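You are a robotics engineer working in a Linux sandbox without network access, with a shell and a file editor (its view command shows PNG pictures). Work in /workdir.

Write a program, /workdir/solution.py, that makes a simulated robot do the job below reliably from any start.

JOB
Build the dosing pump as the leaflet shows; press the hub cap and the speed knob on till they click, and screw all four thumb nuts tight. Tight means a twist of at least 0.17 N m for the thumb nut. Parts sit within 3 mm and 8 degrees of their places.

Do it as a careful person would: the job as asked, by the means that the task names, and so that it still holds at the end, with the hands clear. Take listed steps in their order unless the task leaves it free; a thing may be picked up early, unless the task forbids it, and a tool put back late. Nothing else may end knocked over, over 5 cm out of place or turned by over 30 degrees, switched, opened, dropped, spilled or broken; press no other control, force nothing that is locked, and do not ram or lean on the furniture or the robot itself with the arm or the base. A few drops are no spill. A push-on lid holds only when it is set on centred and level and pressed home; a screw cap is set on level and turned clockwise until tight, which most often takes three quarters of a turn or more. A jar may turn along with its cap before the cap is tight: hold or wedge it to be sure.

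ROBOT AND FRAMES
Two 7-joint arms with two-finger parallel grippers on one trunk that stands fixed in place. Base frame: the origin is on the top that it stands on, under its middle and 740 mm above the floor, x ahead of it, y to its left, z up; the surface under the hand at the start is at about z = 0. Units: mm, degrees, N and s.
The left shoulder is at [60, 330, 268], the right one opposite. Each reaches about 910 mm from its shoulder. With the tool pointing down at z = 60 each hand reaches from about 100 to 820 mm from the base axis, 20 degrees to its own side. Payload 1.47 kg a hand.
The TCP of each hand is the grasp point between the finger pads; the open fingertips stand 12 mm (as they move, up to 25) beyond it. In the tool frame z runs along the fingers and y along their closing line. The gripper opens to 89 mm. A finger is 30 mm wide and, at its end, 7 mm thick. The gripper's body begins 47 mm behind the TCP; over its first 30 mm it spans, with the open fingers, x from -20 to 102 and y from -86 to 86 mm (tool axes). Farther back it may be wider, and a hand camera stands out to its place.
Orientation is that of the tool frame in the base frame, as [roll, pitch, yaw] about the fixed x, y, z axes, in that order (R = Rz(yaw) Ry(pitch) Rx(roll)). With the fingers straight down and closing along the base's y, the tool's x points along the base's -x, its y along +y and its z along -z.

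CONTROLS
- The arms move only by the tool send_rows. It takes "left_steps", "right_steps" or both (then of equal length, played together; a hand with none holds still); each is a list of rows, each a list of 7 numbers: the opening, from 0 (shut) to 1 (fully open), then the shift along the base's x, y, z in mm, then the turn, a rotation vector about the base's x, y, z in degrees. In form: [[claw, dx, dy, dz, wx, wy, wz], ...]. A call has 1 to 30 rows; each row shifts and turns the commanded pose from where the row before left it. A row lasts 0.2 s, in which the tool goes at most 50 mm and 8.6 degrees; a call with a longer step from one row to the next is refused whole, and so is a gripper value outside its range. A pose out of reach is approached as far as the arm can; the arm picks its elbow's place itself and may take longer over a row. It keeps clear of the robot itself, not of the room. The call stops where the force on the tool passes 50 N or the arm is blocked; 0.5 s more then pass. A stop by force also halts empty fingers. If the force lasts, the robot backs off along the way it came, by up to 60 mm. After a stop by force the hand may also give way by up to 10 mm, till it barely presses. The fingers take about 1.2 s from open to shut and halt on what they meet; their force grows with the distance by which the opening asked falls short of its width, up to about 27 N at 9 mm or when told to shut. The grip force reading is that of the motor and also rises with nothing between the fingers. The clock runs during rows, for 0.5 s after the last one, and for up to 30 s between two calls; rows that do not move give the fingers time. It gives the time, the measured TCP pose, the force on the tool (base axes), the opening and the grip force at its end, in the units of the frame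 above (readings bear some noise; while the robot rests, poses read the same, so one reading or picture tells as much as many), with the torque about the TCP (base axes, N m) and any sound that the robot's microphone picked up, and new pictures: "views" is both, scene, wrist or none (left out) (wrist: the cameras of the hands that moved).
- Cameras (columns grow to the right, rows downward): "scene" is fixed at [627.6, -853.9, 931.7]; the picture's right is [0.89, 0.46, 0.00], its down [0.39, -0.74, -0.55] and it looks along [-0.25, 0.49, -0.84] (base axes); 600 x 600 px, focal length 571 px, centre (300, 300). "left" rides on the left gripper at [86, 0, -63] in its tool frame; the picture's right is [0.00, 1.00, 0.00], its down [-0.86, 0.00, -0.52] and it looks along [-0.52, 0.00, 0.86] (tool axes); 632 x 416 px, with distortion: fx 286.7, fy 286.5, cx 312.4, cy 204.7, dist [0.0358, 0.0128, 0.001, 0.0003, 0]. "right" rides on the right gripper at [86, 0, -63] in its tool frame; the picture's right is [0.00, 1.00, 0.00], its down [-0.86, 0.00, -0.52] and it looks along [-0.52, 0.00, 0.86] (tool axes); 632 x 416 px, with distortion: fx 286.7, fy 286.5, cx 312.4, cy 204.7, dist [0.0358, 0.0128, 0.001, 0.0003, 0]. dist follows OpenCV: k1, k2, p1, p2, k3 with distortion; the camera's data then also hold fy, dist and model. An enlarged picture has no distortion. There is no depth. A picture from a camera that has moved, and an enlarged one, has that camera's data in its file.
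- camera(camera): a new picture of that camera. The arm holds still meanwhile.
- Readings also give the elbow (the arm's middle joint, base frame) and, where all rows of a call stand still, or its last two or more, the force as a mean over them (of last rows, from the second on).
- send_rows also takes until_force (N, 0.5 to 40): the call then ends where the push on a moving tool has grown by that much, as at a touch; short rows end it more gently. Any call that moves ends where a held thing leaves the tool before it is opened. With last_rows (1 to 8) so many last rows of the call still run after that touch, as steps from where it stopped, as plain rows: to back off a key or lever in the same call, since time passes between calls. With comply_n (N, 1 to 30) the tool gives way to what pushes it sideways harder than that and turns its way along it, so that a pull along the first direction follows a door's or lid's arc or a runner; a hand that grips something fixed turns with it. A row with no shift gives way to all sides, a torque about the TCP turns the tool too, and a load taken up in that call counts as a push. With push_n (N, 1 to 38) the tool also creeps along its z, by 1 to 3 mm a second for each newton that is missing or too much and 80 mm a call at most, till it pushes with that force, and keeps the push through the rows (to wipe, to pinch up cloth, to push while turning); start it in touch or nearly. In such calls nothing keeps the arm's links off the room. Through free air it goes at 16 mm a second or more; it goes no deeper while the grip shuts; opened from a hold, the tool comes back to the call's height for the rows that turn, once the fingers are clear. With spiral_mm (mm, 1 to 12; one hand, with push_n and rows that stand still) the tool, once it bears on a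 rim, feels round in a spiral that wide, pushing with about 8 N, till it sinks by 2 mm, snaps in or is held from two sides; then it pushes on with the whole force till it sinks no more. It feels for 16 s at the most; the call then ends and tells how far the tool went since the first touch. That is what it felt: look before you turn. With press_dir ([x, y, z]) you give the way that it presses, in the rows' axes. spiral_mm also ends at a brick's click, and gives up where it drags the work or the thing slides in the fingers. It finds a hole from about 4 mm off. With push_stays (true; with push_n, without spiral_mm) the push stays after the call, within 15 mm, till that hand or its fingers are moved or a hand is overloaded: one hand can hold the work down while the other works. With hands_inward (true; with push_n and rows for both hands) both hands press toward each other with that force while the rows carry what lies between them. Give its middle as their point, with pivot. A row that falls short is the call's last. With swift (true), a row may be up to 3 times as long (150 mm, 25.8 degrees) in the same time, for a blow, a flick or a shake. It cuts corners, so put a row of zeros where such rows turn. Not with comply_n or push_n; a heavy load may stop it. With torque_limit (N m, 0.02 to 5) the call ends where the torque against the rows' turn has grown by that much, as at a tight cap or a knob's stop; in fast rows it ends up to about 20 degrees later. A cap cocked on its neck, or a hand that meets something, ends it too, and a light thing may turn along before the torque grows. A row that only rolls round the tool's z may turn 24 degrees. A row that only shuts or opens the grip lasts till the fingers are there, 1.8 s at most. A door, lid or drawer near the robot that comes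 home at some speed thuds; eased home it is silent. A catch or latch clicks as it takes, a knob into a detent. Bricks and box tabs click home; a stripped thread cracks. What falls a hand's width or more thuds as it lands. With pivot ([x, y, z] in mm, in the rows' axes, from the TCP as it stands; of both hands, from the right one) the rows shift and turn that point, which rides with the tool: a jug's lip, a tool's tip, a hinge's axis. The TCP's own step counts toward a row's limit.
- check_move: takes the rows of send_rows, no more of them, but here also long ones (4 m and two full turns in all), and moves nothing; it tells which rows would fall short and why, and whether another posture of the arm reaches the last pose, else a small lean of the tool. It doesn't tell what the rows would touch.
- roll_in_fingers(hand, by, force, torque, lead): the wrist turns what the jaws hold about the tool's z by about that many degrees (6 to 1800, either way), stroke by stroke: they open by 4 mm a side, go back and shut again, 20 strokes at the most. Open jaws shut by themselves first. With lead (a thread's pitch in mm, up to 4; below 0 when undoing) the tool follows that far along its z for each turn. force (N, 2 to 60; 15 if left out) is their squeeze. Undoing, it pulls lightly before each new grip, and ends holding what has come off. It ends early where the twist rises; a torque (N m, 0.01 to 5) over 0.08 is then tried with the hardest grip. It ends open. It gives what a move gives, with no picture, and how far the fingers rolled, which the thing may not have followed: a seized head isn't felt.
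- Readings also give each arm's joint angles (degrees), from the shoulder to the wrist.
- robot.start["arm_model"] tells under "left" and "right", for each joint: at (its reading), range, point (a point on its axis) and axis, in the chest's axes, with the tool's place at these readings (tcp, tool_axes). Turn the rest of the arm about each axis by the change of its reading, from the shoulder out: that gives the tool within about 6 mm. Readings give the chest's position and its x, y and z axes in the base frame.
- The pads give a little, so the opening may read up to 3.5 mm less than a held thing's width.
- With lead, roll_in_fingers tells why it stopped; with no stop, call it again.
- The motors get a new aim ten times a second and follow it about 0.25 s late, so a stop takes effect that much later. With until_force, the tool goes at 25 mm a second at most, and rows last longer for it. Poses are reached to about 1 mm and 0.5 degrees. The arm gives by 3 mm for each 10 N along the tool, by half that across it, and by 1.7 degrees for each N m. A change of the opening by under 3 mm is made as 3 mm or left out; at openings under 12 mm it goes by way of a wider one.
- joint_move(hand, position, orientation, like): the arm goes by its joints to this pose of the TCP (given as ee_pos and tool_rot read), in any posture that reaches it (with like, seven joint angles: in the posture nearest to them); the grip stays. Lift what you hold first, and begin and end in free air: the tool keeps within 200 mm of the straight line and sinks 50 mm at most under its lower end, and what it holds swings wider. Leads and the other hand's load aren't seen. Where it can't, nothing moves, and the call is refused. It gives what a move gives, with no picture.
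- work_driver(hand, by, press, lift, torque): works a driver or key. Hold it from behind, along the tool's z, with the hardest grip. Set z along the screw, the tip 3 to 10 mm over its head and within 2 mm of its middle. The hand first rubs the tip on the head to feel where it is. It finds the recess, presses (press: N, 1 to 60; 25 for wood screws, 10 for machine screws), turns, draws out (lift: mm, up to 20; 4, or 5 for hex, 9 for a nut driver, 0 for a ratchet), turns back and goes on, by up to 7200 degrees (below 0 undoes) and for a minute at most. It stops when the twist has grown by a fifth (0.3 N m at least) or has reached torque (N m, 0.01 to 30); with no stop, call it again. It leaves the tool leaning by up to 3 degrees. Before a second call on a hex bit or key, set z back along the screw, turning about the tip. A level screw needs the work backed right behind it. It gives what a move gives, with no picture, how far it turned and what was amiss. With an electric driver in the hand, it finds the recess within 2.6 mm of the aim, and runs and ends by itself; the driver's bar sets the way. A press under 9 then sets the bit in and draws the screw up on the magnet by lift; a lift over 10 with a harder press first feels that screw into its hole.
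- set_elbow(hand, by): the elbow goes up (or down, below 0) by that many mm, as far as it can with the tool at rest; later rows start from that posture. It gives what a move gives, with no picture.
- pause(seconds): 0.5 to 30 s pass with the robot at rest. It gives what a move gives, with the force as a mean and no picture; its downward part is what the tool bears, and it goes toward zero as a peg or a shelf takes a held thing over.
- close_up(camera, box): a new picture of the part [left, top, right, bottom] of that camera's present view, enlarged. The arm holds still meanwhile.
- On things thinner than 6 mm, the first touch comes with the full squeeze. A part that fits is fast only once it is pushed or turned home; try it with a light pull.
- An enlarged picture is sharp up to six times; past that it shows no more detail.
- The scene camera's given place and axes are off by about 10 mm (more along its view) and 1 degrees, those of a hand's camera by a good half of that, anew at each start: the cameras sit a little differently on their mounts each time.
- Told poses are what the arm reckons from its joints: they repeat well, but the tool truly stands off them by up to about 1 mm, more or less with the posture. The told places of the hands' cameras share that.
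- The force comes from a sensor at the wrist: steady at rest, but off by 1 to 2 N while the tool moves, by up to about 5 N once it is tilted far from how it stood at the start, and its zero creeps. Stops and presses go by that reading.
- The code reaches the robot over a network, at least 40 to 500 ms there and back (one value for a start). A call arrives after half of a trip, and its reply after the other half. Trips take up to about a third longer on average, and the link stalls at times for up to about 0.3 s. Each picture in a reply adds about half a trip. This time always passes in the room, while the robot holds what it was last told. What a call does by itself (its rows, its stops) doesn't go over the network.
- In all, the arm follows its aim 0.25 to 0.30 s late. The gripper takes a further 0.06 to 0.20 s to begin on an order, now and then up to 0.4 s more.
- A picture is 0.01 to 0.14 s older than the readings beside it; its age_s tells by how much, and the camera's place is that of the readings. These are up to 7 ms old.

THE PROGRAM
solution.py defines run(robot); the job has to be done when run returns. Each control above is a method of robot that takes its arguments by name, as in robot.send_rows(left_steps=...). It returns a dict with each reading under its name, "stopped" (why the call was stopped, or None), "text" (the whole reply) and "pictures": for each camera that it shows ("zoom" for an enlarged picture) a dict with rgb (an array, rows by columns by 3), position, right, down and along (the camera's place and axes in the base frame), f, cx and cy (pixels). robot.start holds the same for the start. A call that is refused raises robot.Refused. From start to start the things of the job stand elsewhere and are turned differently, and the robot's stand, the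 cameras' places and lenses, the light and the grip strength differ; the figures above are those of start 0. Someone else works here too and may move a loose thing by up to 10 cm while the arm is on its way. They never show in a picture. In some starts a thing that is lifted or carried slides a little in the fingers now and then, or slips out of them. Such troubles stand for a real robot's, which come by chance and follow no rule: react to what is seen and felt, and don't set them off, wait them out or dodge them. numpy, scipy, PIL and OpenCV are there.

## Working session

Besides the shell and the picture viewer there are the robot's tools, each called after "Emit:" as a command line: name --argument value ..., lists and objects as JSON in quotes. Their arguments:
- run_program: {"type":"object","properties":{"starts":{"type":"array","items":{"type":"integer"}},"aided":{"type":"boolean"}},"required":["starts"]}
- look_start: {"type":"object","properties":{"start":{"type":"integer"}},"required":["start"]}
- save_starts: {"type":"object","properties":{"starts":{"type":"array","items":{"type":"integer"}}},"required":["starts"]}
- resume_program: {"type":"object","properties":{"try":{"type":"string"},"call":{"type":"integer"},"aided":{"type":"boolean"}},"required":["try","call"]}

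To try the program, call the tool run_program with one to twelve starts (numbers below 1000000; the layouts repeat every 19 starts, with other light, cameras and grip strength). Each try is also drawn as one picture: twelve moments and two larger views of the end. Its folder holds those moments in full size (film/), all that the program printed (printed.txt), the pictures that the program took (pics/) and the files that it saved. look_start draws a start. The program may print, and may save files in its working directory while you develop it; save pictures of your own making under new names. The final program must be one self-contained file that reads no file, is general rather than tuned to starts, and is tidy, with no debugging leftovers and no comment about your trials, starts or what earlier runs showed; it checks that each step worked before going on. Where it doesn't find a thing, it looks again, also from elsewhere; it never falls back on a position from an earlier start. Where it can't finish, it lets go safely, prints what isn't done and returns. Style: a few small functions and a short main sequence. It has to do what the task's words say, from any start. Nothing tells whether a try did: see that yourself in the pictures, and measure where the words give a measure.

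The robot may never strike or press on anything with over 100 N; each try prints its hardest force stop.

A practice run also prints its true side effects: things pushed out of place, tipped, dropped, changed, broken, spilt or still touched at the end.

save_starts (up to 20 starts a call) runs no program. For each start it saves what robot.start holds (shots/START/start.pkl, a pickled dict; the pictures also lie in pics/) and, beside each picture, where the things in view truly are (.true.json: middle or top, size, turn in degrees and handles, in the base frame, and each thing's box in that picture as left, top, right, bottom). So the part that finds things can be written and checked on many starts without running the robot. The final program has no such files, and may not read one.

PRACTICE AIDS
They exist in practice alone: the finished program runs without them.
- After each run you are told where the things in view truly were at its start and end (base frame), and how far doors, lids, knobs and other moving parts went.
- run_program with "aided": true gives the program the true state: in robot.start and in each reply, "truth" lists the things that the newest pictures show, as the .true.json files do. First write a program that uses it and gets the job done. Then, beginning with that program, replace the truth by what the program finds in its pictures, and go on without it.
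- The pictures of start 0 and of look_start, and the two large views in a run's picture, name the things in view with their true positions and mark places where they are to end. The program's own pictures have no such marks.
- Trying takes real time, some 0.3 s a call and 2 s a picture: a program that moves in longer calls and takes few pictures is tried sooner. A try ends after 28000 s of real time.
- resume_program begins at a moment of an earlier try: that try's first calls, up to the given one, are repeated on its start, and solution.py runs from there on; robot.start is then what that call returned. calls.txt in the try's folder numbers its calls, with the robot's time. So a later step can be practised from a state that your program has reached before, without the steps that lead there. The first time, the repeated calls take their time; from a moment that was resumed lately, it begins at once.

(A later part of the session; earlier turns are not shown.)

```bash
cd /workdir; cat src/g_bench.py src/h_find.py
```

```text
# ---------------------------------------------------------------- the bench: what stands where, and moving among it

class Bench:
    """The things on the table as far as they are known, and the hand that works among them."""

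    def __init__(self, robot):
        self.hand = Hand(robot)
        self.room = [Thing(TRUNK, at()), Thing(ARM_FOOT, frame(BASE)), Thing(WALL, TABLE)]
        self.boards, self.loose = [], []
        self.pump = {}  # the motor, under None, and the part of each finished step
        self.held, self.hold = None, None  # the thing in the fingers and its pose in the tool's frame
        self.rest = None  # the attitude in which the held thing can be set down
        self.last_seen = None  # where the thing last handled should be
        self.misses = []  # poses of the tool at which a grip came to nothing
        self.views, self.balance, self.level = [], np.ones(3), 0

    def lacks(self, kind):
        return sum(thing.kind is kind for thing in self.loose + list(self.pump.values())) < kind.count

    def seat(self, step):
        return self.pump[step.on].pose @ step.seat

    def shift_pump(self, pose):
        change = pose @ inv(self.pump[None].pose)
        for thing in self.pump.values():
            thing.pose = change @ thing.pose

    def screens(self, *without):
        things = self.room + self.boards + self.loose + list(self.pump.values())
        return [(thing.shape, thing.pose) for thing in things if thing not in without]

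    def obstacles(self, *without):
        return np.vstack([apply(pose, skin) for shape, pose in self.screens(*without) for skin in shape.skins])

    def ground(self, point):
        """The level of the table, a board or the pump under a point."""
        points = self.obstacles(*self.room, *self.loose)
        return points[norm((points - point)[:, :2], axis=1) < 7, 2].max(initial=self.level)

    def look(self, shape, pose, margin, *without):
        """An enlarged view of a shape that is expected at this pose."""
        screens = self.screens(*without)
        if self.held and self.held not in without:
            screens.append((self.held.shape, self.hand.pose @ self.hold))
        return self.hand.look(apply(pose, shape.middle), shape.radius + margin, screens)

    def sight(self, pose, point, *without):
        """How much of the space round a point the camera would see from this pose of the tool."""
        return self.hand.foresee(pose, self.screens(*without)).shows(point + circle(9)).mean()

    def route(self, goal, *onward):
        """The lowest free path to the goal, if the arm can follow it and go on to further poses; or None."""
        start, points, boxes = self.hand.aim, self.obstacles(), hand_boxes(self.hand.width)
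        if self.held:
            corners = apply(self.hold, self.held.shape.corners)
            boxes.append((corners[:, 0].min(), corners[:, 0].max(), 0, abs(corners[:, 1]).max(), -220, corners[:, 2].max()))
        least = min(12, *(clearance(points, pose, boxes, 15) - 1 for pose in (start, goal)))
        lowest = max(start[2, 3], goal[2, 3], 70 + max(part[-1] for part in boxes))
        heights = np.arange(lowest, max(lowest, 380) + 1, 35)
        paths = (swing(start, goal, height, ramp) for height in heights for ramp in (.25, 0))
        free = (path for path in paths if all(clearance(points, pose, boxes, 15) > least for pose in path))
        return next((path for path in itertools.islice(free, 3) if self.hand.reaches(path, onward)), None)

    def go(self, path):
        """Follows a route; tells whether the arm ends in a sound posture."""
        if not path:
            raise OutOfReach('there is no free way')
        self.hand.follow(path[::-2][::-1], 25 if self.held else 48)
        return self.hand.keep_posture()

    def travel(self, goals):
        """Goes to the first of the goals to which there is a way. The tool tips steeply only from a plain posture."""
        path = next(filter(None, map(self.route, goals)), None)
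        if path and steep(path[-1]) and not steep(self.hand.aim):
            self.travel([at_rest(path[-1])])
        elif self.go(path):
            return
        self.hand.unwind()
        if not self.go(self.route(path[-1])):
            raise Trouble('the arm has got into an awkward posture')

    def face(self, point, distance, roll=180, tilt=0):
        """Brings the camera to bear on a point, with a roll and a tilt as near to these as give a free view."""
        outward, points, boxes = heading(point - BASE), self.obstacles(), hand_boxes(self.hand.width)
        options = []
        for r, t, extra in itertools.product(range(30, 331, 30), (-20, 0, 20, 40), (0, 60, 120)):
            pose = backed(tool_pose(point, outward + r, t), distance + extra)
            options.append((abs(r - roll) / 60 + abs(t - tilt) / 20 + extra / 40 + strain(pose), pose))
        free = (option for option in cheapest(options) if clearance(points, option[1], boxes, 20) > 15)
        judged = [(cost - 5 * self.sight(pose, point), pose) for cost, pose in itertools.islice(free, 40)]
        self.travel(pose for _, pose in cheapest(judged)[:12])


# ---------------------------------------------------------------- taking stock

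OVERVIEW = [(-22, 640, 380, 180, 25), (-5, 640, 380, 180, 25), (-20, 430, 430, 180, 25), (10, 400, 430, 180, 20),
            (45, 380, 400, 180, 20), (70, 400, 380, 180, 20), (80, 250, 380, 165, 10)]
SLIDE, TUMBLE = [2, 2, 0, 0, 0, 3], [2, 2, 2, 8, 8, 8]  # leeways of things that rest on a known level, or lean


def overview(bench, veer=0):
    """Pictures of the whole table; the camera's places are given by their bearing, radius and height."""
    hand, bench.views = bench.hand, []
    for bearing, radius, z, roll, tilt in OVERVIEW:
        pose = tool_pose(BASE + polar(radius, bearing, z), bearing + roll + veer, tilt)
        with suppress(OutOfReach):
            bench.travel([pose @ frame(-hand.camera[:3, 3])])
            bench.views.append(hand.look())


def white_balance(views):
    grid = level_grid(OVERVIEW_MIDDLE, OVERVIEW_HALF, 20)
    grey = np.median(np.vstack([view.sample(grid, 2)[on_table(grid) & view.inside(grid)] for view in views]), axis=0)
    return grey.mean() / grey


def calibrate(bench):
    """Finds how the camera sits on the hand, and where the motor stands, from several sides of the motor."""
    motor, views = bench.pump[None], []
    for roll, tilt in ((90, 0), (120, 40), (180, -20), (240, 20), (300, 0)):
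        bench.face(apply(motor.pose, LANDMARKS.middle), 170, roll, tilt)
        views.append(bench.look(LANDMARKS, motor.pose, 25, motor))
    marks = LANDMARKS.points[::len(LANDMARKS.points) // 30]
    ways = (motor.pose, motor.pose @ at(2 * MOTOR.middle[0], yaw=180))
    for reach, heights in ((25, range(-20, 21, 4)), (8, (-3, 0, 3)), (3, (0,))):
        guesses = [raised(way, height) for way in ways for height in heights]
        fits = [locate(LANDMARKS, guesses, view, reach, [2, 2, 3, .7, .7, 1]) for view in views]
        seen = [unit(apply(inv(view.pose) @ fit.pose, marks)) for view, fit in zip(views, fits)]

        def misfit(guess):
            mount, points = frame(guess[:3], guess[3:6]), apply(at(*guess[6:]), marks)
            errors = [(unit(apply(inv(told_pose(view.picture) @ mount), points)) - rays) * 250 * fit.share
                      for view, rays, fit in zip(views, seen, fits)]
            return np.r_[np.ravel(errors), guess[:6] * (.1, .1, .1, 1, 1, 1), guess[8] * .3]

        best = max(fits, key=lambda fit: fit.share).pose
        guess = least_squares(misfit, [0] * 6 + [*best[:3, 3], heading(best[:, 0])], loss='soft_l1', f_scale=.3).x
        mount, ways = frame(guess[:3], guess[3:6]), [at(*guess[6:])]
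        views = [view.remounted(mount) for view in views]
    if np.median([fit.share for fit in fits]) < .55:
        raise Trouble('the motor was not recognised')
    bench.hand.mount, motor.pose, bench.level = mount, ways[0], guess[8]
    bench.views = [view.remounted(mount) for view in bench.views]


def survey(bench, veer):
    """Finds the leaflet, the motor and the two boards on which parts are laid out."""
    bench.room, bench.boards, bench.loose, bench.pump = bench.room[:3], [], [], {}
    overview(bench, veer)
    bench.balance = white_balance(bench.views)
    bench.room.append(Thing(LEAFLET, find_leaflet(bench.views)))
    bench.pump[None] = Thing(MOTOR, find_large(MOTOR, DECK, 0, bench.views, bench.screens()))
    calibrate(bench)
    bench.room[-1].pose = find_leaflet(bench.views)
    find(bench, TRACK_HOUSING)
    for board in (TRAY, MAT):
        bench.boards.append(Thing(board, find_large(board, BOARD, bench.level, bench.views, bench.screens(), 180)))


def spots(bench, kind):
    """Places where the latest wide pictures suggest that a thing of this kind has its foot."""
    views, level, known = bench.views, bench.level, bench.screens(*bench.boards)
    if kind.face:
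        for foot in (kind.stand, 0, BOARD):
            yield find_large(kind.shape, kind.face, level + foot, views, known, 360 // len(kind.turns))[:3, 3]
        return
    tray, motor = bench.boards[0].pose, bench.pump[None]
    for pose in sorted((tray, tray @ at(yaw=180)), key=lambda pose: -pose[:, 1] @ TABLE[:, 1]):
        places = [apply(pose, (x, y, kind.stand)) for x, y in kind.tray_places]
        yield from (place for place in places if any(view.inside(place) for view in views))
    for foot, known in ((level, known), (level + DECK, [*bench.screens(motor), (LANDMARKS, motor.pose)])):
        found = painted_spots(views, known, foot + 12, kind.paint, bench.balance) if kind.paint != () else []
        for spot in found + outlined_spots(views, known, foot + 10):
            if abs(bench.ground(spot) - foot) < 20:
                yield np.append(spot[:2], bench.ground(spot))


def has_paint(bench, view, kind, pose):
    """Whether the view shows the kind's colour where it would be at this pose."""
    if kind.face or kind.paint is None:
        return True
    body = view.uncovered([(kind.shape, pose)], 0) < view.uncovered([], 0)
    colours = (view.picture['rgb'][body] * bench.balance)[None]
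    return painted(colours, kind.paint).mean() > .4 if kind.paint else painted(colours, (-181, 181)).mean() < .3


def recognise(bench, view, kind, spot):
    """The best fit of this kind near the spot, in any way in which it can rest or lean there."""
    shape, tilt = kind.shape, 10 if kind.face else 22
    levels = {round(bench.ground(spot + polar(.8 * shape.radius, angle)), 1) for angle in range(0, 360, 90)}
    if kind.stand and max(levels) > bench.level + 1:
        levels.add(bench.level + kind.stand)
    feet = [np.append(spot[:2], level) for level in levels]
    resting = [[shape.rested(attitude, foot) for attitude in kind.attitudes()] for foot in feet]
    best = max((locate(shape, guesses, view, 22, SLIDE) for guesses in resting), key=lambda fit: fit.merit)
    for foot, guesses in zip(feet, resting):
        if best.spread < .6:
            leaning = [shape.rested(nudged(pose, turn=polar(tilt, angle)), foot)
                       for pose in search(shape, guesses, view, 22)[:14] for angle in range(0, 360, 45)]
            other = locate(shape, leaning, view, 22, TUMBLE, 16)
            best = other if other.merit > 1.05 * best.merit else best
    return best


def note(bench, kind, pose):
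    """Adds a loose thing to those that are known."""
    if kind.two_way and lean(pose) > 90:
        pose = pose @ frame(2 * kind.shape.middle * Z, 180 * X)
    bench.loose.append(Thing(kind.shape, pose, kind))
    return bench.loose[-1]


def examine(bench, kind, spot):
    """Looks closely at a spot, in doubt from two sides; notes and gives a thing of this kind or of a like one."""
    middle, radius = spot + kind.shape.middle[2] * Z, kind.shape.radius
    rivals, views, guesses = [other for other in KINDS if other is kind or kind.paint and other.paint == kind.paint], [], []
    for roll, tilt in ((180, 0), (110, 20)):
        bench.face(middle, 100 + radius, roll, tilt)
        views.append(bench.hand.look(middle, radius + 22, bench.screens(*bench.boards)))
        guesses += [(recognise(bench, views[-1], rival, spot).pose, rival) for rival in rivals]
        fits = [(refine(rival.shape, pose, views, SLIDE if abs(pose[2, :3]).max() > .99999 else TUMBLE), rival)
                for pose, rival in guesses]
        fit, kind = max(fits, key=lambda pair: pair[0].merit)
        if fit.spread < .38 and not kind.paint or not has_paint(bench, views[0], kind, fit.pose):
            return None
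        if fit.spread > .6:
            break
    return note(bench, kind, fit.pose) if fit.spread > .44 else None


def leads(bench, kind, near):
    """Spots worth a close look: around a place if one is given, then on the whole table from new sides."""
    if near is not None:
        yield np.append(near[:2], bench.ground(near))
        bench.views = []
        for roll in (150, 210):
            with suppress(OutOfReach):
                bench.face(np.append(near[:2], bench.ground(near)), 240, roll, 20)
                bench.views.append(bench.hand.look())
    for veer in (15, -15, None):
        if bench.views:
            yield from spots(bench, kind)
        if veer:
            overview(bench, veer)


def find(bench, kind, near=None):
    """Finds one more loose thing of a kind."""
    for spot in leads(bench, kind, near):
        if all(norm((thing.middle - spot)[:2]) > 20 for thing in bench.loose):
            with suppress(OutOfReach):
                thing = examine(bench, kind, spot)
                if thing and thing.kind is kind:
                    return
    raise Lost(f'the {kind.name} was not found')


def find_parts(bench):
    """Notes where all loose parts lie; one that doesn't show is looked for again when its turn comes."""
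    for kind in KINDS:
        with suppress(Lost):
            while bench.lacks(kind):
                find(bench, kind)


def take_stock(bench):
    bench.hand.lift(max(380 - bench.hand.pose[2, 3], 0))
    for veer in (0, 15, -15):
        try:
            survey(bench, veer)
            return find_parts(bench)
        except Trouble as trouble:
            print(f'Looking again, since {trouble}.')
            bench.hand.unwind()
    raise Trouble('the table could not be made out')
```

```bash
cd /workdir; cat src/i_handle.py
```

```text
# ---------------------------------------------------------------- picking up and putting down

APPROACH = 60
STATIONS = [apply(TABLE, (along, back, 0)) for along in range(600, 841, 40) for back in range(-160, 161, 40)]


def trouble_of(obstacles, pose, width, least=.5):
    """How awkward and how tight a pose of the hand is."""
    gap = clearance(obstacles, pose, hand_boxes(width))
    return strain(pose) + (6 / (gap + 1 - least) if gap > least else np.inf)


def first_in_reach(bench, plans):
    """Of (cost, tool poses, plan) entries, the cheapest plan to whose poses there is a way, or None."""
    known, doubts = {}, lambda pose: sum(norm(move_between(pose, miss)) < 20 for miss in bench.misses)
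    for _, poses, plan in cheapest((cost + 4 * doubts(poses[0]), poses, plan) for cost, poses, plan in plans):
        for pose in poses:
            key = pose.tobytes()
            if key not in known and len(known) < 60:
                known[key] = bench.route(backed(pose, APPROACH), pose)
            if not known.get(key):
                break
        else:
            return plan
    return None


def direct_plan(bench, thing, seat):
    """How to take a fairly upright thing straight to its seat: a grip, and its turns at both ends. Or None."""
    obstacles, plans = bench.obstacles(thing), []
    for grip in thing.kind.grips if lean(thing.pose) < 25 else ():
        ends = []
        for place, least in ((thing.pose, .5), (raised(seat, 1.5), -1)):
            poses = [(place @ at(yaw=turn) @ grip.pose, turn) for turn in thing.kind.turns]
            ends.append(cheapest((trouble_of(obstacles, pose, grip.width, least), pose, turn) for pose, turn in poses)[:6])
        for (pick_cost, pick, spin), (put_cost, put, turn) in itertools.product(*ends):
            plans.append((grip.cost + pick_cost + put_cost, (pick, put), (grip, spin, turn)))
    return first_in_reach(bench, plans)


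def closing_yaws(thing):
    """The yaws of the tool at which the fingers meet two opposite sides of a thing, or nearly; with their costs."""
    if thing.kind.round and abs(thing.pose[2, 2]) > .95:
        return [(yaw, 0) for yaw in ROUND]
    along = thing.pose[:, 2] if thing.kind.round else min(thing.pose[:3, :3].T, key=lambda axis: abs(axis[2]))
    return [(heading(along) + yaw + skew, abs(skew) / 2) for yaw in range(0, 360, 90) for skew in (0, -20, 20)]


def squared(thing, yaw):
    """The pose of a thing once the closing fingers have turned it flat against their pads."""
    closing = thing.pose[:3, :3].T @ polar(1, yaw + 90)
    sides = [X, Y, Z] if not thing.kind.round else [unit(closing * (1, 1, 0)), Z]
    side = max(sides, key=lambda axis: abs(axis @ closing))
    turn = np.degrees(np.arcsin(np.cross(side * np.sign(side @ closing), closing)))
    return thing.pose @ frame(thing.shape.middle, turn) @ frame(-thing.shape.middle)


def loose_grips(thing, yaw, tilt, tipping):
    """Firm grips at this yaw and tilt whose fingertips stay off the table, also once the hand has tipped further."""
    gripped = squared(thing, yaw)
    corners = apply(at(yaw=-yaw) @ thing.pose, thing.shape.corners)
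    points = apply(at(yaw=-yaw) @ gripped, thing.shape.points)
    middle, width, reach = ball(corners)[0], np.ptp(corners[:, 1]), finger_reach(np.ptp(points[:, 1]))
    contacts = [points[abs(points[:, 1] - side) < .7] for side in (points[:, 1].min(), points[:, 1].max())]
    for sideways in range(-14, 15, 2) if width < 70 else ():
        tips, room = tool_pose(middle, 0, tilt) @ at(x=sideways), []
        for turned, margin in ((frame(), min(1.5, np.ptp(corners[:, 2]) / 8)), (frame(turn=tipping * Y), 0)):
            lowest = apply(turned @ tips, [(-15, 0, 0), (15, 0, 0)])[:, 2].min()
            room.append((lowest - apply(turned, corners)[:, 2].min() - margin) / -(turned @ tips)[2, 2])
        under = [apply(inv(tips), side) for side in contacts]
        for depth in min(*room, 8) - np.arange(0, 7, 2):
            bites = [np.sort(np.minimum(15 - abs(side[:, 0]), depth - side[:, 2])) for side in under]
            bite = min(side[int(.85 * len(side))] for side in bites)
            if bite > min(2, width / 10):
                pose = at(yaw=yaw) @ tips @ at(z=depth - reach)
                cost = 30 / (bite + 1.5) + abs(sideways) * .05 + abs(tilt) * .01
                yield Grip(inv(thing.pose) @ pose, width, cost, tipping, inv(pose) @ gripped)


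def tippings(thing, yaw):
    """The tilts about the fingers' closing line that may bring a thing toward upright, with their costs."""
    across, aside, up = at(yaw=-yaw)[:3, :3] @ thing.pose[:3, 2]
    needed = -np.degrees(np.arctan2(across, up))
    if lean(thing.pose) < 8:
        return [(0, 0)]
    if lean(thing.pose) > 150:
        return [(0, 12), (-90, 0), (90, 3)]
    return [(0, 12)] + [(np.clip(needed, -90, 90), 0 if needed > 0 else 3)] * int(abs(aside) < .3)


def righting_plan(bench, thing):
    """A grip in which a thing can be moved to a free place and, if it can be, tipped toward upright. Or None."""
    obstacles, best = bench.obstacles(thing), {}
    obstacles = obstacles[norm((obstacles - thing.middle)[:, :2], axis=1) < 400]
    for yaw, skew_cost in closing_yaws(thing):
        for (tipping, tipping_cost), tilt in itertools.product(tippings(thing, yaw), (-33, -22, -12, 0, 12, 25, 38, 57, 68)):
            for grip in loose_grips(thing, yaw, tilt, tipping) if -34 < tilt + tipping < 69 else ():
                pick, cost = thing.pose @ grip.pose, skew_cost + tipping_cost + grip.cost
                sort = yaw, tilt, min(from_foot(pick), CLOSE) // 3
                least = best.get(sort, [40])[0]
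                if cost + strain(pick) < least and (cost := cost + trouble_of(obstacles, pick, grip.width)) < least:
                    best[sort] = cost, [pick], grip
    return first_in_reach(bench, best.values())


def close_in(bench, thing, grip):
    """Brings the open fingers before a loose thing and looks at it once more; gives its pose."""
    ready = backed(thing.pose @ grip.pose, APPROACH)
    hidden = bench.sight(ready, thing.middle, thing) < .6
    bench.hand.grip(grip.width + 2 * GAP)
    if hidden:
        bench.face(thing.middle, 100 + thing.shape.radius)
    else:
        bench.travel([ready])
    fit = locate(thing.shape, [thing.pose], bench.look(thing.shape, thing.pose, 10, thing), 6, SLIDE)
    if hidden:
        bench.travel([ready])
    bench.loose.remove(thing)
    bench.last_seen = thing.middle
    if fit.spread < .38:
        raise Trouble(f'the {thing.kind.name} is not where it was')
    return fit.pose


def take(bench, thing, grip):
    """Grips a loose thing and lifts it."""
    hand = bench.hand
    bench.misses.append(thing.pose @ grip.pose)
    goal = close_in(bench, thing, grip) @ grip.pose
    hand.follow([backed(goal, 30)])
    if hand.feel(goal, 5, 6) > 2.5:
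        raise Trouble(f'something is in the way of the {thing.kind.name}')
    hand.grip(0)
    if not .65 * grip.width < hand.width < grip.width + 3:
        raise Trouble(f'the {thing.kind.name} was not gripped')
    bench.misses.pop()
    hold = inv(grip.pose) if grip.hold is None else grip.hold
    bench.held, bench.hold = thing, frame((inv(hand.pose) @ goal)[:3, 3] * (1, 0, 1)) @ hold
    bench.rest = at() if grip.hold is None else hand.pose @ frame(turn=grip.tipping * Y) @ hold
    hand.lift(APPROACH)


def see_hold(bench):
    """Measures how the held thing sits in the fingers, where it may have slid or swung; tells if it was seen."""
    hand, thing = bench.hand, bench.held
    view = bench.look(thing.shape, hand.pose @ bench.hold, 12, thing)
    leeway = np.diag([1.5, .7, .7, 1, 2, 2]) @ np.kron(np.eye(2), hand.pose[:3, :3].T)
    fit = refine(thing.shape, hand.pose @ bench.hold, [view], leeway)
    if fit.share < .6:
        pads = at(z=finger_reach(hand.width) - 6)
        slips = itertools.product(range(-6, 7, 3), range(-3, 10, 3), range(-16, 17, 8))
        guesses = [hand.pose @ pads @ frame((x, 0, z), swung * Y) @ inv(pads) @ bench.hold for x, z, swung in slips]
        slipped = max((refine(thing.shape, guess, [view], leeway) for guess in guesses), key=lambda fit: fit.merit)
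        fit = slipped if slipped.share > fit.share + .08 else fit
    if fit.share > .4:
        bench.hold = inv(hand.pose) @ fit.pose
    return fit.share > .4


def let_go(bench):
    """Opens the fingers a little and lifts them clear."""
    hand = bench.hand
    bench.last_seen = apply(hand.pose @ bench.hold, bench.held.shape.middle)
    bench.held = None
    hand.grip(hand.width + 2 * GAP)
    hand.lift(APPROACH)


def put_down(bench):
    """Sets the held thing on a free part of the table."""
    hand, shape, obstacles, plans = bench.hand, bench.held.shape, bench.obstacles(), []
    rooms = [(min(norm((obstacles - place)[:, :2], axis=1).min() - shape.radius, 75), place) for place in STATIONS]
    for room, place in sorted(rooms, key=lambda entry: -entry[0])[:16]:
        for roll in range(105, 256, 15):
            yaw = heading(place - BASE) + roll + 90 - heading((bench.rest @ inv(bench.hold))[:, 1])
            rest = shape.rested(at(yaw=yaw) @ bench.rest, place + bench.level * Z)
            pose = rest @ inv(bench.hold)
            cost = trouble_of(obstacles, raised(pose, 3), hand.width) + abs(norm(place - BASE) - 480) / 60 - room / 10
            plans.append((cost, [pose], (pose, rest)))
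    pose, rest = first_in_reach(bench, plans) or (None, None)
    if pose is None:
        raise OutOfReach('there is no free place')
    bench.travel([raised(pose, APPROACH), backed(pose, APPROACH)])
    see_hold(bench)
    if clearance(obstacles, raised(rest @ inv(bench.hold), 3), hand_boxes(hand.width)) > 0:
        pose = rest @ inv(bench.hold)
    pose = raised(pose, bench.level - shape.foot(pose @ bench.hold))
    hand.follow([raised(pose, 14)], 25)
    hand.sink(pose[2, 3] - 3, 1.5, 3)
    let_go(bench)


def rearrange(bench, things):
    """Moves one of these tipped or hemmed-in things to a free place, or else a neighbour that is in the way."""
    gaps = {other: min(norm(other.middle - thing.middle) for thing in things) - other.shape.radius for other in bench.loose}
    for thing in sorted((other for other in bench.loose if gaps[other] < 70), key=lambda other: (other not in things, gaps[other])):
        grip = righting_plan(bench, thing)
        if grip:
            take(bench, thing, grip)
            put_down(bench)
            return find(bench, thing.kind, bench.last_seen)
    raise OutOfReach(f'the {things[0].kind.name} cannot be gripped where it lies')


def fetch(bench, kind, seat):
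    """Gets a part into the fingers in a grip that suits its seat; gives its turn on the seat."""
    for _ in range(6):
        while bench.lacks(kind):
            find(bench, kind, bench.last_seen)
        bench.hand.grip(kind.grips[0].width + 2 * GAP)
        things = [thing for thing in bench.loose if thing.kind is kind]
        for thing in things:
            plan = direct_plan(bench, thing, seat)
            if plan:
                grip, spin, turn = plan
                thing.pose = thing.pose @ at(yaw=spin)
                take(bench, thing, grip)
                return turn
        rearrange(bench, things)
    raise Trouble(f'the {kind.name} could not be stood upright')


def free_hand(bench):
    """Lifts the fingers clear, and sets down what they still hold."""
    hand = bench.hand
    hand.stay(2)
    if bench.held and hand.width < 3:
        bench.held, bench.last_seen = None, hand.pose[:3, 3]
    if not bench.held and hand.claw == 0:
        hand.grip(hand.width + 2 * GAP)
    if hand.pose[2, 3] < 220:
        hand.lift(min(APPROACH + 25, 230 - hand.pose[2, 3]))
    hand.unwind()
    if bench.held:
        put_down(bench)
```

```bash
cd /workdir; cat src/j_build.py; cat w/full.py w/dev.py w/mk.py
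```

```text
# ---------------------------------------------------------------- building the pump

@dataclass(eq=False)
class Step:
    kind: Kind
    guide: Shape  # what the part goes onto or into
    seat: np.ndarray  # where the part ends
    entry: float  # how far above its seat it meets the guide
    on: 'Step' = None  # the step whose part carries the guide and the seat; None for the motor
    fasten: object = None
    proud: float = 0  # how far above its seat it rests until it is fastened


def follow_pump(bench, shape, thing):
    """Measures from above where a piece of the pump stands. If the pump has been moved, finds it anew."""
    motor, leeway = bench.pump[None], [2, 2, .7, 0, 0, 1]
    marks = refine(LANDMARKS, motor.pose, [bench.look(LANDMARKS, motor.pose, 10, motor)], leeway)
    if marks.spread > .5:
        bench.shift_pump(marks.pose)
    piece = refine(shape, thing.pose, [bench.look(shape, thing.pose, 8, thing)], [1, 1, .2, 0, 0, 1])
    if max(marks.spread, piece.spread) > .4:
        return piece.pose
    bench.face(motor.middle, 260)
    fit = locate(MOTOR, [motor.pose @ at(yaw=yaw) for yaw in range(-30, 31, 2)], bench.hand.look(), 110, leeway)
    if fit.spread > .3:
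        bench.shift_pump(fit.pose)
    raise Trouble('the pump is not where it was')


def aim(bench, step, turn):
    """Holds the part over its seat and measures both; gives the tool's pose for the seated part."""
    seat = bench.seat(step) @ at(yaw=turn)
    bench.travel([raised(seat, max(step.entry + 45, STUD_TOP + 10 - seat[2, 3])) @ inv(bench.hold)])
    base = follow_pump(bench, step.guide, bench.pump[step.on])
    seen = see_hold(bench)
    goal = base @ step.seat @ at(yaw=turn) @ inv(bench.hold)
    if not seen or clearance(bench.obstacles(), raised(goal, 2.5), hand_boxes(bench.hand.width)) < -2:
        raise Trouble(f'the {step.kind.name} has shifted in the fingers')
    return goal


def insert(bench, step, turn):
    """Lowers the held part along its guide, feeling for the way in if it lands on a chamfer or a rim."""
    hand = bench.hand
    for attempt in range(3):
        goal = aim(bench, step, turn)
        entry, bottom = goal[2, 3] + step.entry, goal[2, 3] + step.proud
        hand.follow([raised(goal, step.entry + 4)], 15)
        if hand.sink(entry - 4, 1, 6) < 1.5:
            hand.sink(bottom - 3, 2, 6)
        if not hand.ease_in(bottom + 2, 5) and attempt and hand.pose[2, 3] > entry - 1:
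            hand.stay(3, push_n=8, spiral_mm=2.5)
        if hand.pose[2, 3] < entry - 1 and hand.ease_in(bottom + 2, 8):
            return
        hand.lift(entry + 20 - hand.pose[2, 3])
    raise Trouble(f'the {step.kind.name} does not go in')


def check_seat(bench, step, seat):
    """Looks whether the part sits at this pose, from other sides if need be, and notes it; tells whether it does."""
    shape, bench.views = step.kind.shape, []
    for roll in (120, 240, None):
        bench.views.append(bench.look(shape, seat, 14, bench.pump.get(step)))
        fit = refine(shape, seat, bench.views[-1:], [.7, .7, 1.5, 1, 1, 2], 2.5)
        if fit.share > .45 and norm((fit.pose - seat)[:3, 3]) < 2.8 and norm(turn_between(seat, fit.pose)) < 7:
            bench.pump[step] = Thing(shape, fit.pose, step.kind)
            return True
        if roll:
            with suppress(OutOfReach):
                bench.face(apply(seat, shape.middle), 60 + shape.radius, roll)
    return False


def note_if_stuck(bench, step, seat):
    """Notes a part as loose if the latest pictures show it caught or cocked over its seat."""
    shape, leans = step.kind.shape, [0 * Z] + [polar(tilt, angle) for tilt in (8, 18) for angle in range(0, 360, 45)]
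    guesses = [nudged(seat, height * Z, turn) for height in np.arange(0, step.entry + 5, 4) for turn in leans]
    poses = search(shape, guesses, bench.views[-1], 10)[:20]
    fit = max((refine(shape, pose, bench.views, TUMBLE) for pose in poses), key=lambda fit: fit.merit)
    if fit.spread > .44:
        note(bench, step.kind, fit.pose)


def fell_into_place(bench, step):
    """Looks for a part that left the fingers over its seat; tells whether it sits there."""
    seat = raised(bench.seat(step), step.proud)
    if not bench.lacks(step.kind) or bench.last_seen is None or norm((bench.last_seen - seat[:3, 3])[:2]) > 50:
        return False
    bench.face(apply(seat, step.kind.shape.middle), 60 + step.kind.shape.radius)
    if check_seat(bench, step, seat):
        return True
    note_if_stuck(bench, step, seat)
    return False


def place(bench, step):
    if not fell_into_place(bench, step):
        insert(bench, step, fetch(bench, step.kind, raised(bench.seat(step), step.proud)))
        let_go(bench)
        if not check_seat(bench, step, raised(bench.seat(step), step.proud)):
            raise Trouble(f'the {step.kind.name} is not in its place')


def hover(bench, thing, height, width):
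    """Brings the fingers over a mounted part; gives the pose with their tips this high above its foot."""
    obstacles = bench.obstacles(thing)
    bench.hand.grip(width and width + 2 * GAP)
    poses = [tool_pose(thing.pose[:3, 3] + (height + finger_reach(width)) * Z, yaw) for yaw in ROUND]
    pose = first_in_reach(bench, [(trouble_of(obstacles, pose, width), [pose], pose) for pose in poses])
    if pose is None:
        raise OutOfReach(f'the {thing.kind.name} is out of reach')
    bench.travel([raised(pose, 30)])
    follow_pump(bench, thing.shape, thing)
    return nudged(pose, (thing.pose - pose)[:3, 3] * (1, 1, 0))


def press(bench, step):
    """Presses a part home with the shut fingertips, harder each time, until it clicks."""
    hand, thing = bench.hand, bench.pump[step]
    top = hover(bench, thing, thing.shape.corners[:, 2].max(), 0)
    hand.follow([raised(top, 4)], 15)
    for force in (14, 21, 28, 35):
        hand.sink(top[2, 3] - 20, 1, force)
        if 'snap' in hand.heard or 'click' in hand.heard:
            hand.lift(APPROACH)
            return
    raise Trouble(f'the {step.kind.name} does not click')


def screw(bench, step):
    """Runs a thumb nut down its stud until the wrist feels it tight."""
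    hand, nut = bench.hand, bench.pump[step]
    turns = (nut.pose - bench.seat(step))[2, 3] / PITCH + 3
    if hand.feel(hover(bench, nut, 6, 25), 5, 6) > 2.5:
        raise Trouble('something is in the way of the thumb nut')
    tight = hand.roll(turns, TIGHT)
    hand.lift(APPROACH)
    nut.pose = nudged(nut.pose, (bench.seat(step) - nut.pose)[2, 3] * Z)
    seated = check_seat(bench, step, nut.pose)
    hand.unwind()
    if not (tight and seated):
        raise Trouble('the thumb nut does not come tight')


def persist(task, bench, step):
    """Does a task; after a mishap it frees the hand and starts the task over."""
    for attempt in range(6):
        try:
            if attempt:
                free_hand(bench)
            if attempt == 3:
                bench.loose = []
                overview(bench)
                find_parts(bench)
            return task(bench, step)
        except Trouble as trouble:
            if attempt == 5 or isinstance(trouble, Lost):
                raise
            print(f'Trying again, since {trouble}.')


def leaflet_steps():
    drive = Step(DRIVE_DISC, SHAFT, at(z=DECK + 4), 46)
    pins = [Step(ROLLER_PIN, DRIVE, at(x, y, 3), 6, drive) for x, y in PIN_PLACES]
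    housing = Step(TRACK_HOUSING, LANDMARKS, at(z=DECK), 76)
    return [Step(THRUST_WASHER, SHAFT, at(z=DECK), 50), drive, *pins,
            *(Step(YELLOW_ROLLER, PIN, at(z=6), 30, pin) for pin in pins),
            Step(KEEPER_DISC, SHAFT, at(z=95), 17),
            Step(HUB_CAP, SHAFT, at(z=103), 9, fasten=press, proud=1),
            housing,
            Step(INLET, HOUSING, at(-SLOT_X, -57, 26), 30, housing),
            Step(OUTLET, HOUSING, at(SLOT_X, -57, 26), 30, housing),
            Step(PUMP_COVER, LANDMARKS, at(z=118), 20),
            *(Step(THUMB_NUT, Shape([stud(*STUDS[i])]), at(*STUDS[i], 123), 15, fasten=screw, proud=6.3) for i in (0, 2, 1, 3)),
            Step(SPEED_KNOB, DIAL, at(DIAL_X, 0, 63), 13, fasten=press, proud=1)]


STEPS = leaflet_steps()


def mount(bench, step):
    bench.last_seen, bench.hand.heard = None, ''
    persist(place, bench, step)
    if step.fasten:
        persist(step.fasten, bench, step)


def give_up(bench):
    """Empties the hand, at a free place if there is a way to one, or else gently on what is below it."""
    with suppress(Trouble):
        free_hand(bench)
    bench.hand.unwind()
    if bench.held and not steep(bench.hand.pose):
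        with suppress(Trouble):
            bench.hand.sink(bench.level, 4, 4)
            let_go(bench)


def run(robot):
    bench, remaining = Bench(robot), list(STEPS)
    try:
        park_left_arm(robot)
        take_stock(bench)
        while remaining:
            mount(bench, remaining[0])
            remaining.pop(0)
        print('The pump is built.')
    except Trouble as trouble:
        print(f'Stopped, since {trouble}. Not done:', ', '.join(step.kind.name for step in remaining))
        give_up(bench)
    bench.hand.unwind()
import sys
quick='quick' in sys.argv; measure='measure' in sys.argv
open('/workdir/solution.py','w').write(f'''import sys; sys.path.insert(0,'/workdir/w')
from dev import *
def run(robot):
    robot=setup(robot); S.limit=3500; S.maxshort=1500
    if {quick}:
        for st in P.STEPS:
            if st.fasten is P.screw: st.fasten=None
    m=P.mount; t=P.take_stock
    def mount(b,st):
        i=P.STEPS.index(st); log('=== STEP',i,st.kind.name); m(b,st); checkpoint(b,i+1); S.done=i
    def stock(b): S.b=b; t(b); checkpoint(b,'stock')
    P.mount=mount; P.take_stock=stock; S.done=-1
    def main():
        P.run(robot)
        if {measure} and S.done==18:
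            b=S.b; h=b.hand
            for st in P.STEPS[14:18]:
                h.feel(P.hover(b,b.pump[st],6,25),5,6); h.grip(0); out=[]; y0=P.heading(h.pose[:,0])
                for k in range(14):
                    r=robot.send_rows(right_steps=[[0,0,0,0,0,0,-1.2]]); h.read(r); tq=r['right_wrist_torque'][2]
                    out.append((round(P.wrap(y0-P.heading(h.pose[:,0])),1),tq))
                    if abs(tq-0)>.21: break
                log('TWIST',out); h.aim=h.pose; h.grip(31); h.lift(60)
            h.unwind()
    guarded(main)
''')
"""Development wrapper: logs, annotated pictures, checkpoints."""
import sys,os,time,pickle,traceback,importlib
sys.path.insert(0,'/workdir/w')
import numpy as np,cv2
import pump as P
from draw import draw
np.set_printoptions(suppress=True,precision=2,linewidth=220)
NAMES={id(v):k for k,v in vars(P).items() if isinstance(v,(P.Shape,P.Kind))}
GLOB={k:v for k,v in vars(P).items() if isinstance(v,(P.Shape,P.Kind))}
for i,st in enumerate(getattr(P,'STEPS',[])):
    GLOB[f'step{i}']=st; NAMES[id(st)]=f'step{i}'
    if id(st.guide) not in NAMES: GLOB[f'guide{i}']=st.guide; NAMES[id(st.guide)]=f'guide{i}'
for w in range(0,91): GLOB[f'fingers{w}']=None
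class S: mute=False; limit=2500; shorts=0; maxshort=700; calls=0; t0=time.time(); robot=None; n=0; depth=0; truth=None; simt=0; fing={}
def log(*a): print(f'[{S.calls:4d} {S.simt:5.0f}s {time.time()-S.t0:4.0f}r]',*a,file=S.out,flush=True)
def ps(p):
    return f'({p[0,3]:.1f},{p[1,3]:.1f},{p[2,3]:.1f} y{P.heading(p[:,0]):.1f} l{P.lean(p):.1f})'
def ts(p):
    r,h,roll=P.wrist(p); tilt=np.degrees(np.arctan2(p[2,0],-p[2,2]))
    return f'({p[0,3]:.1f},{p[1,3]:.1f},{p[2,3]:.1f} roll{roll:.0f} tilt{tilt:.1f} wr{r:.0f})'
class Spy:
    def __init__(s,r): s._r=r; s.start=r.start; s.Refused=r.Refused
    def __getattr__(s,n):
        f=getattr(s._r,n)
        def g(**k):
            S.calls+=1
            if S.calls>S.limit or S.shorts>S.maxshort: raise KeyboardInterrupt('budget')
            try: r=f(**k)
            except Exception as e: log('REFUSED',n,e); raise
            S.simt=r.get('time',S.simt)
            pass
            if r.get('truth'): S.truth=r['truth']
            S.joints=r.get('right_joint angles',getattr(S,'joints',0))
            opts={a:b for a,b in k.items() if not a.endswith('_steps')}
            if n=='check_move':
                if 'short' in r['text']: S.shorts+=1; log('  check:',r['text'][r['text'].find('(row'):][:170].replace('\n',' '))
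            elif n not in('camera','close_up'):
                known=('time','left_','right_','chest')
                extra=' | '.join(l for l in r['text'].split('\n') if l.strip() and not l.strip().startswith(known) and 'joints allow' not in l).replace('right hand out of reach, approached as far as the arm can','OOR')
                rows=k.get('right_steps',[])
                if opts or r['stopped'] or extra not in getattr(S,'plain',()) or S.verbose:
                    extra=extra.replace('(right hand): the force on the tool changed by as much as was asked; the commanded pose now lies on the row\'s line, as far along as the tool got','TOUCH')
                    log(f'  {n} n={len(rows)}',opts,np.array(r['right_ee_pos']),'w',r['right_width'],'F',np.array(r['right_ft_force']),'T',np.array(r['right_wrist_torque']),*(['J',np.array(r['right_joint angles']).round()] if S.verbose or n!='send_rows' else []),extra[:700])
                if not opts and not r['stopped'] and not hasattr(S,'plain'): S.plain=(extra,'')
            return r
        return g
def wrap(owner,name,after=None,before=None):
    f=getattr(owner,name,None)
    if f is None: return
    def g(*a,**k):
        if before: before(*a,**k)
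        S.depth+=name in('refine','locate')
        try: r=f(*a,**k)
        finally: S.depth-=name in('refine','locate')
        if after: after(r,*a,**k)
        return r
    setattr(owner,name,g)
def save_fit(shape,start,fit,view):
    S.n+=1; nm=NAMES.get(id(shape),'?')
    d=P.apply(fit.pose,shape.middle)-P.apply(start,shape.middle)
    log(f'  fit#{S.n} {nm} {ps(fit.pose)} d={d} t={P.turn_between(start,fit.pose)} share={fit.share:.2f} spread={fit.spread:.2f} len={fit.length:.0f}')
    if S.pics:
        cv2.imwrite(f'fit{S.n:03d}.jpg',draw(view,[(shape,fit.pose)],1,f'{S.n} {nm} {fit.share:.2f}'))
def on_refine(fit,shape,pose,views,*a,**k):
    if S.depth==0 and len(views)<4 and not S.mute: save_fit(shape,pose,fit,views[-1])
    if S.mute and (S.last is None or fit.merit>S.last[2].merit): S.last=(shape,pose,fit,views[-1])
def on_locate(fit,shape,guesses,view,*a,**k):
    if S.depth==0: save_fit(shape,guesses[0],fit,view)
class Pk(pickle.Pickler):
    def persistent_id(s,o):
        if isinstance(o,Spy): return 'robot'
        if id(o) in NAMES: return NAMES[id(o)]
        if id(o) in S.fing: return S.fing[id(o)]
class Un(pickle.Unpickler):
    def persistent_load(s,i): return S.robot if i=='robot' else P.fingers(int(i[7:])) if i.startswith('fingers') else GLOB[i]
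def dump(o,f):
    P.View.__getstate__=lambda v:{**v.__dict__,'blurred':{}}
    Pk(open(f,'wb')).dump(o)
def load(f): return Un(open(f,'rb')).load()
def checkpoint(bench,name):
    views=bench.views
    if name!='stock': bench.views=[]
    dump((bench,S.calls,S.n),f'cp_{name}.pkl'); bench.views=views; log('CHECKPOINT',name,'call',S.calls)
def setup(robot,verbose=False,pics=True,keep=True):
    S.out=open('log.txt','w'); S.real=sys.stdout; sys.stdout=S.out; S.robot=Spy(robot); S.verbose=verbose; S.pics=pics; S.t0=time.time()
    wrap(P,'refine',on_refine); wrap(P,'locate',on_locate)
    wrap(P,'fingers',lambda r,w:S.fing.__setitem__(id(r),f'fingers{w}'))
    def on_look(v,*a,**k):
        if keep: dump((v,a[0].pose,a[0].width),f'view{S.calls:04d}.pkl')
    wrap(P.Hand,'look',on_look)
    wrap(P.Bench,'travel',lambda r,b,g:log('  travel ->',ts(b.hand.pose),np.round(S.joints)))
    wrap(P,'examine',lambda r,b,k,s:log('examine',k.name,s,'->',r and (r.kind.name,r.middle,ps(r.pose))))
    wrap(P,'calibrate',lambda r,b:log('calibrated',b.hand.mount[:3,3],P.turn_between(np.eye(4),b.hand.mount),'motor',ps(b.pump[None].pose),'centre',P.apply(b.pump[None].pose,(30,0,69))))
    wrap(P,'find_large',lambda r,sh,*a,**k:log('large',NAMES[id(sh)],ps(r)))
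    wrap(P,'direct_plan',lambda r,b,t,s:log('direct',t.kind.name,ps(t.pose),r and ('pick',ts(t.pose@P.at(yaw=r[1])@r[0].pose),'turn',r[2])))
    wrap(P,'righting_plan',lambda r,b,t:log('righting',t.kind.name,ps(t.pose),r and ('pick',ts(t.pose@r.pose),'w',round(r.width,1),'tipping',round(r.tipping),'cost',round(r.cost,1))))
    wrap(P,'take',lambda r,b,t,g:log('taken w',b.hand.width,'hold',b.hold[:3,3],'nominal',P.inv(g.pose)[:3,3]))
    wrap(P,'see_hold',lambda r,b:(setattr(S,'mute',False),S.last and save_fit(*S.last)),lambda b:(setattr(S,'mute',True),setattr(S,'last',None)))
    wrap(P,'see_hold',lambda r,b:log('hold',b.hold[:3,3],'axis',b.hold[:3,2]*57.3,'w',b.hand.width))
    wrap(P,'aim',lambda r,b,s,t:(log('aim',ts(r)),setattr(S,'goal',r)))
    wrap(P.Hand,'feel',lambda r,h,g,*a,**k:log('  feel left',round(r,1),'off goal',(h.pose-getattr(S,'goal',g))[:3,3] if P.norm((h.pose-getattr(S,'goal',g))[:2,3])<10 else (h.pose-g)[:3,3],P.turn_between(g,h.pose)))
    wrap(P,'note',lambda r,b,k,p:log('noted',k.name,ps(r.pose)))
    wrap(P,'find_leaflet',lambda r,*a:log('leaflet',ps(r)))
    return S.robot
def guarded(f):
    try: f()
    except BaseException: traceback.print_exc(file=S.out); log('CRASH'); print('CRASH',traceback.format_exc()[-400:],file=S.real)
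    log('END'); sys.stdout=S.real; print(''.join(l for l in open('log.txt') if l.startswith(('Trying','Stopped','The pump','Looking')) or 'leant' in l)[-1200:])
import sys
src,first,last=sys.argv[1:4]
open('/workdir/solution.py','w').write(f'''import sys; sys.path.insert(0,'/workdir/w')
from dev import *
def run(robot):
    robot=setup(robot)
    def main():
        b,S.calls,S.n=load('/workdir/runs/{src}/cp_{first if first!="0" else "stock"}.pkl'); b.hand.aim=getattr(b.hand,'aim',b.hand.pose); b.hand.read(robot.start)
        for i,st in list(enumerate(P.STEPS))[{first}:{last}]:
            log('=== STEP',i,st.kind.name); P.mount(b,st); checkpoint(b,i+1)
    guarded(main)
''')
import subprocess; print(subprocess.run(f'grep "CHECKPOINT {first if first!="0" else "stock"} " /workdir/runs/{src}/log.txt',shell=True,capture_output=True,text=True).stdout)
```

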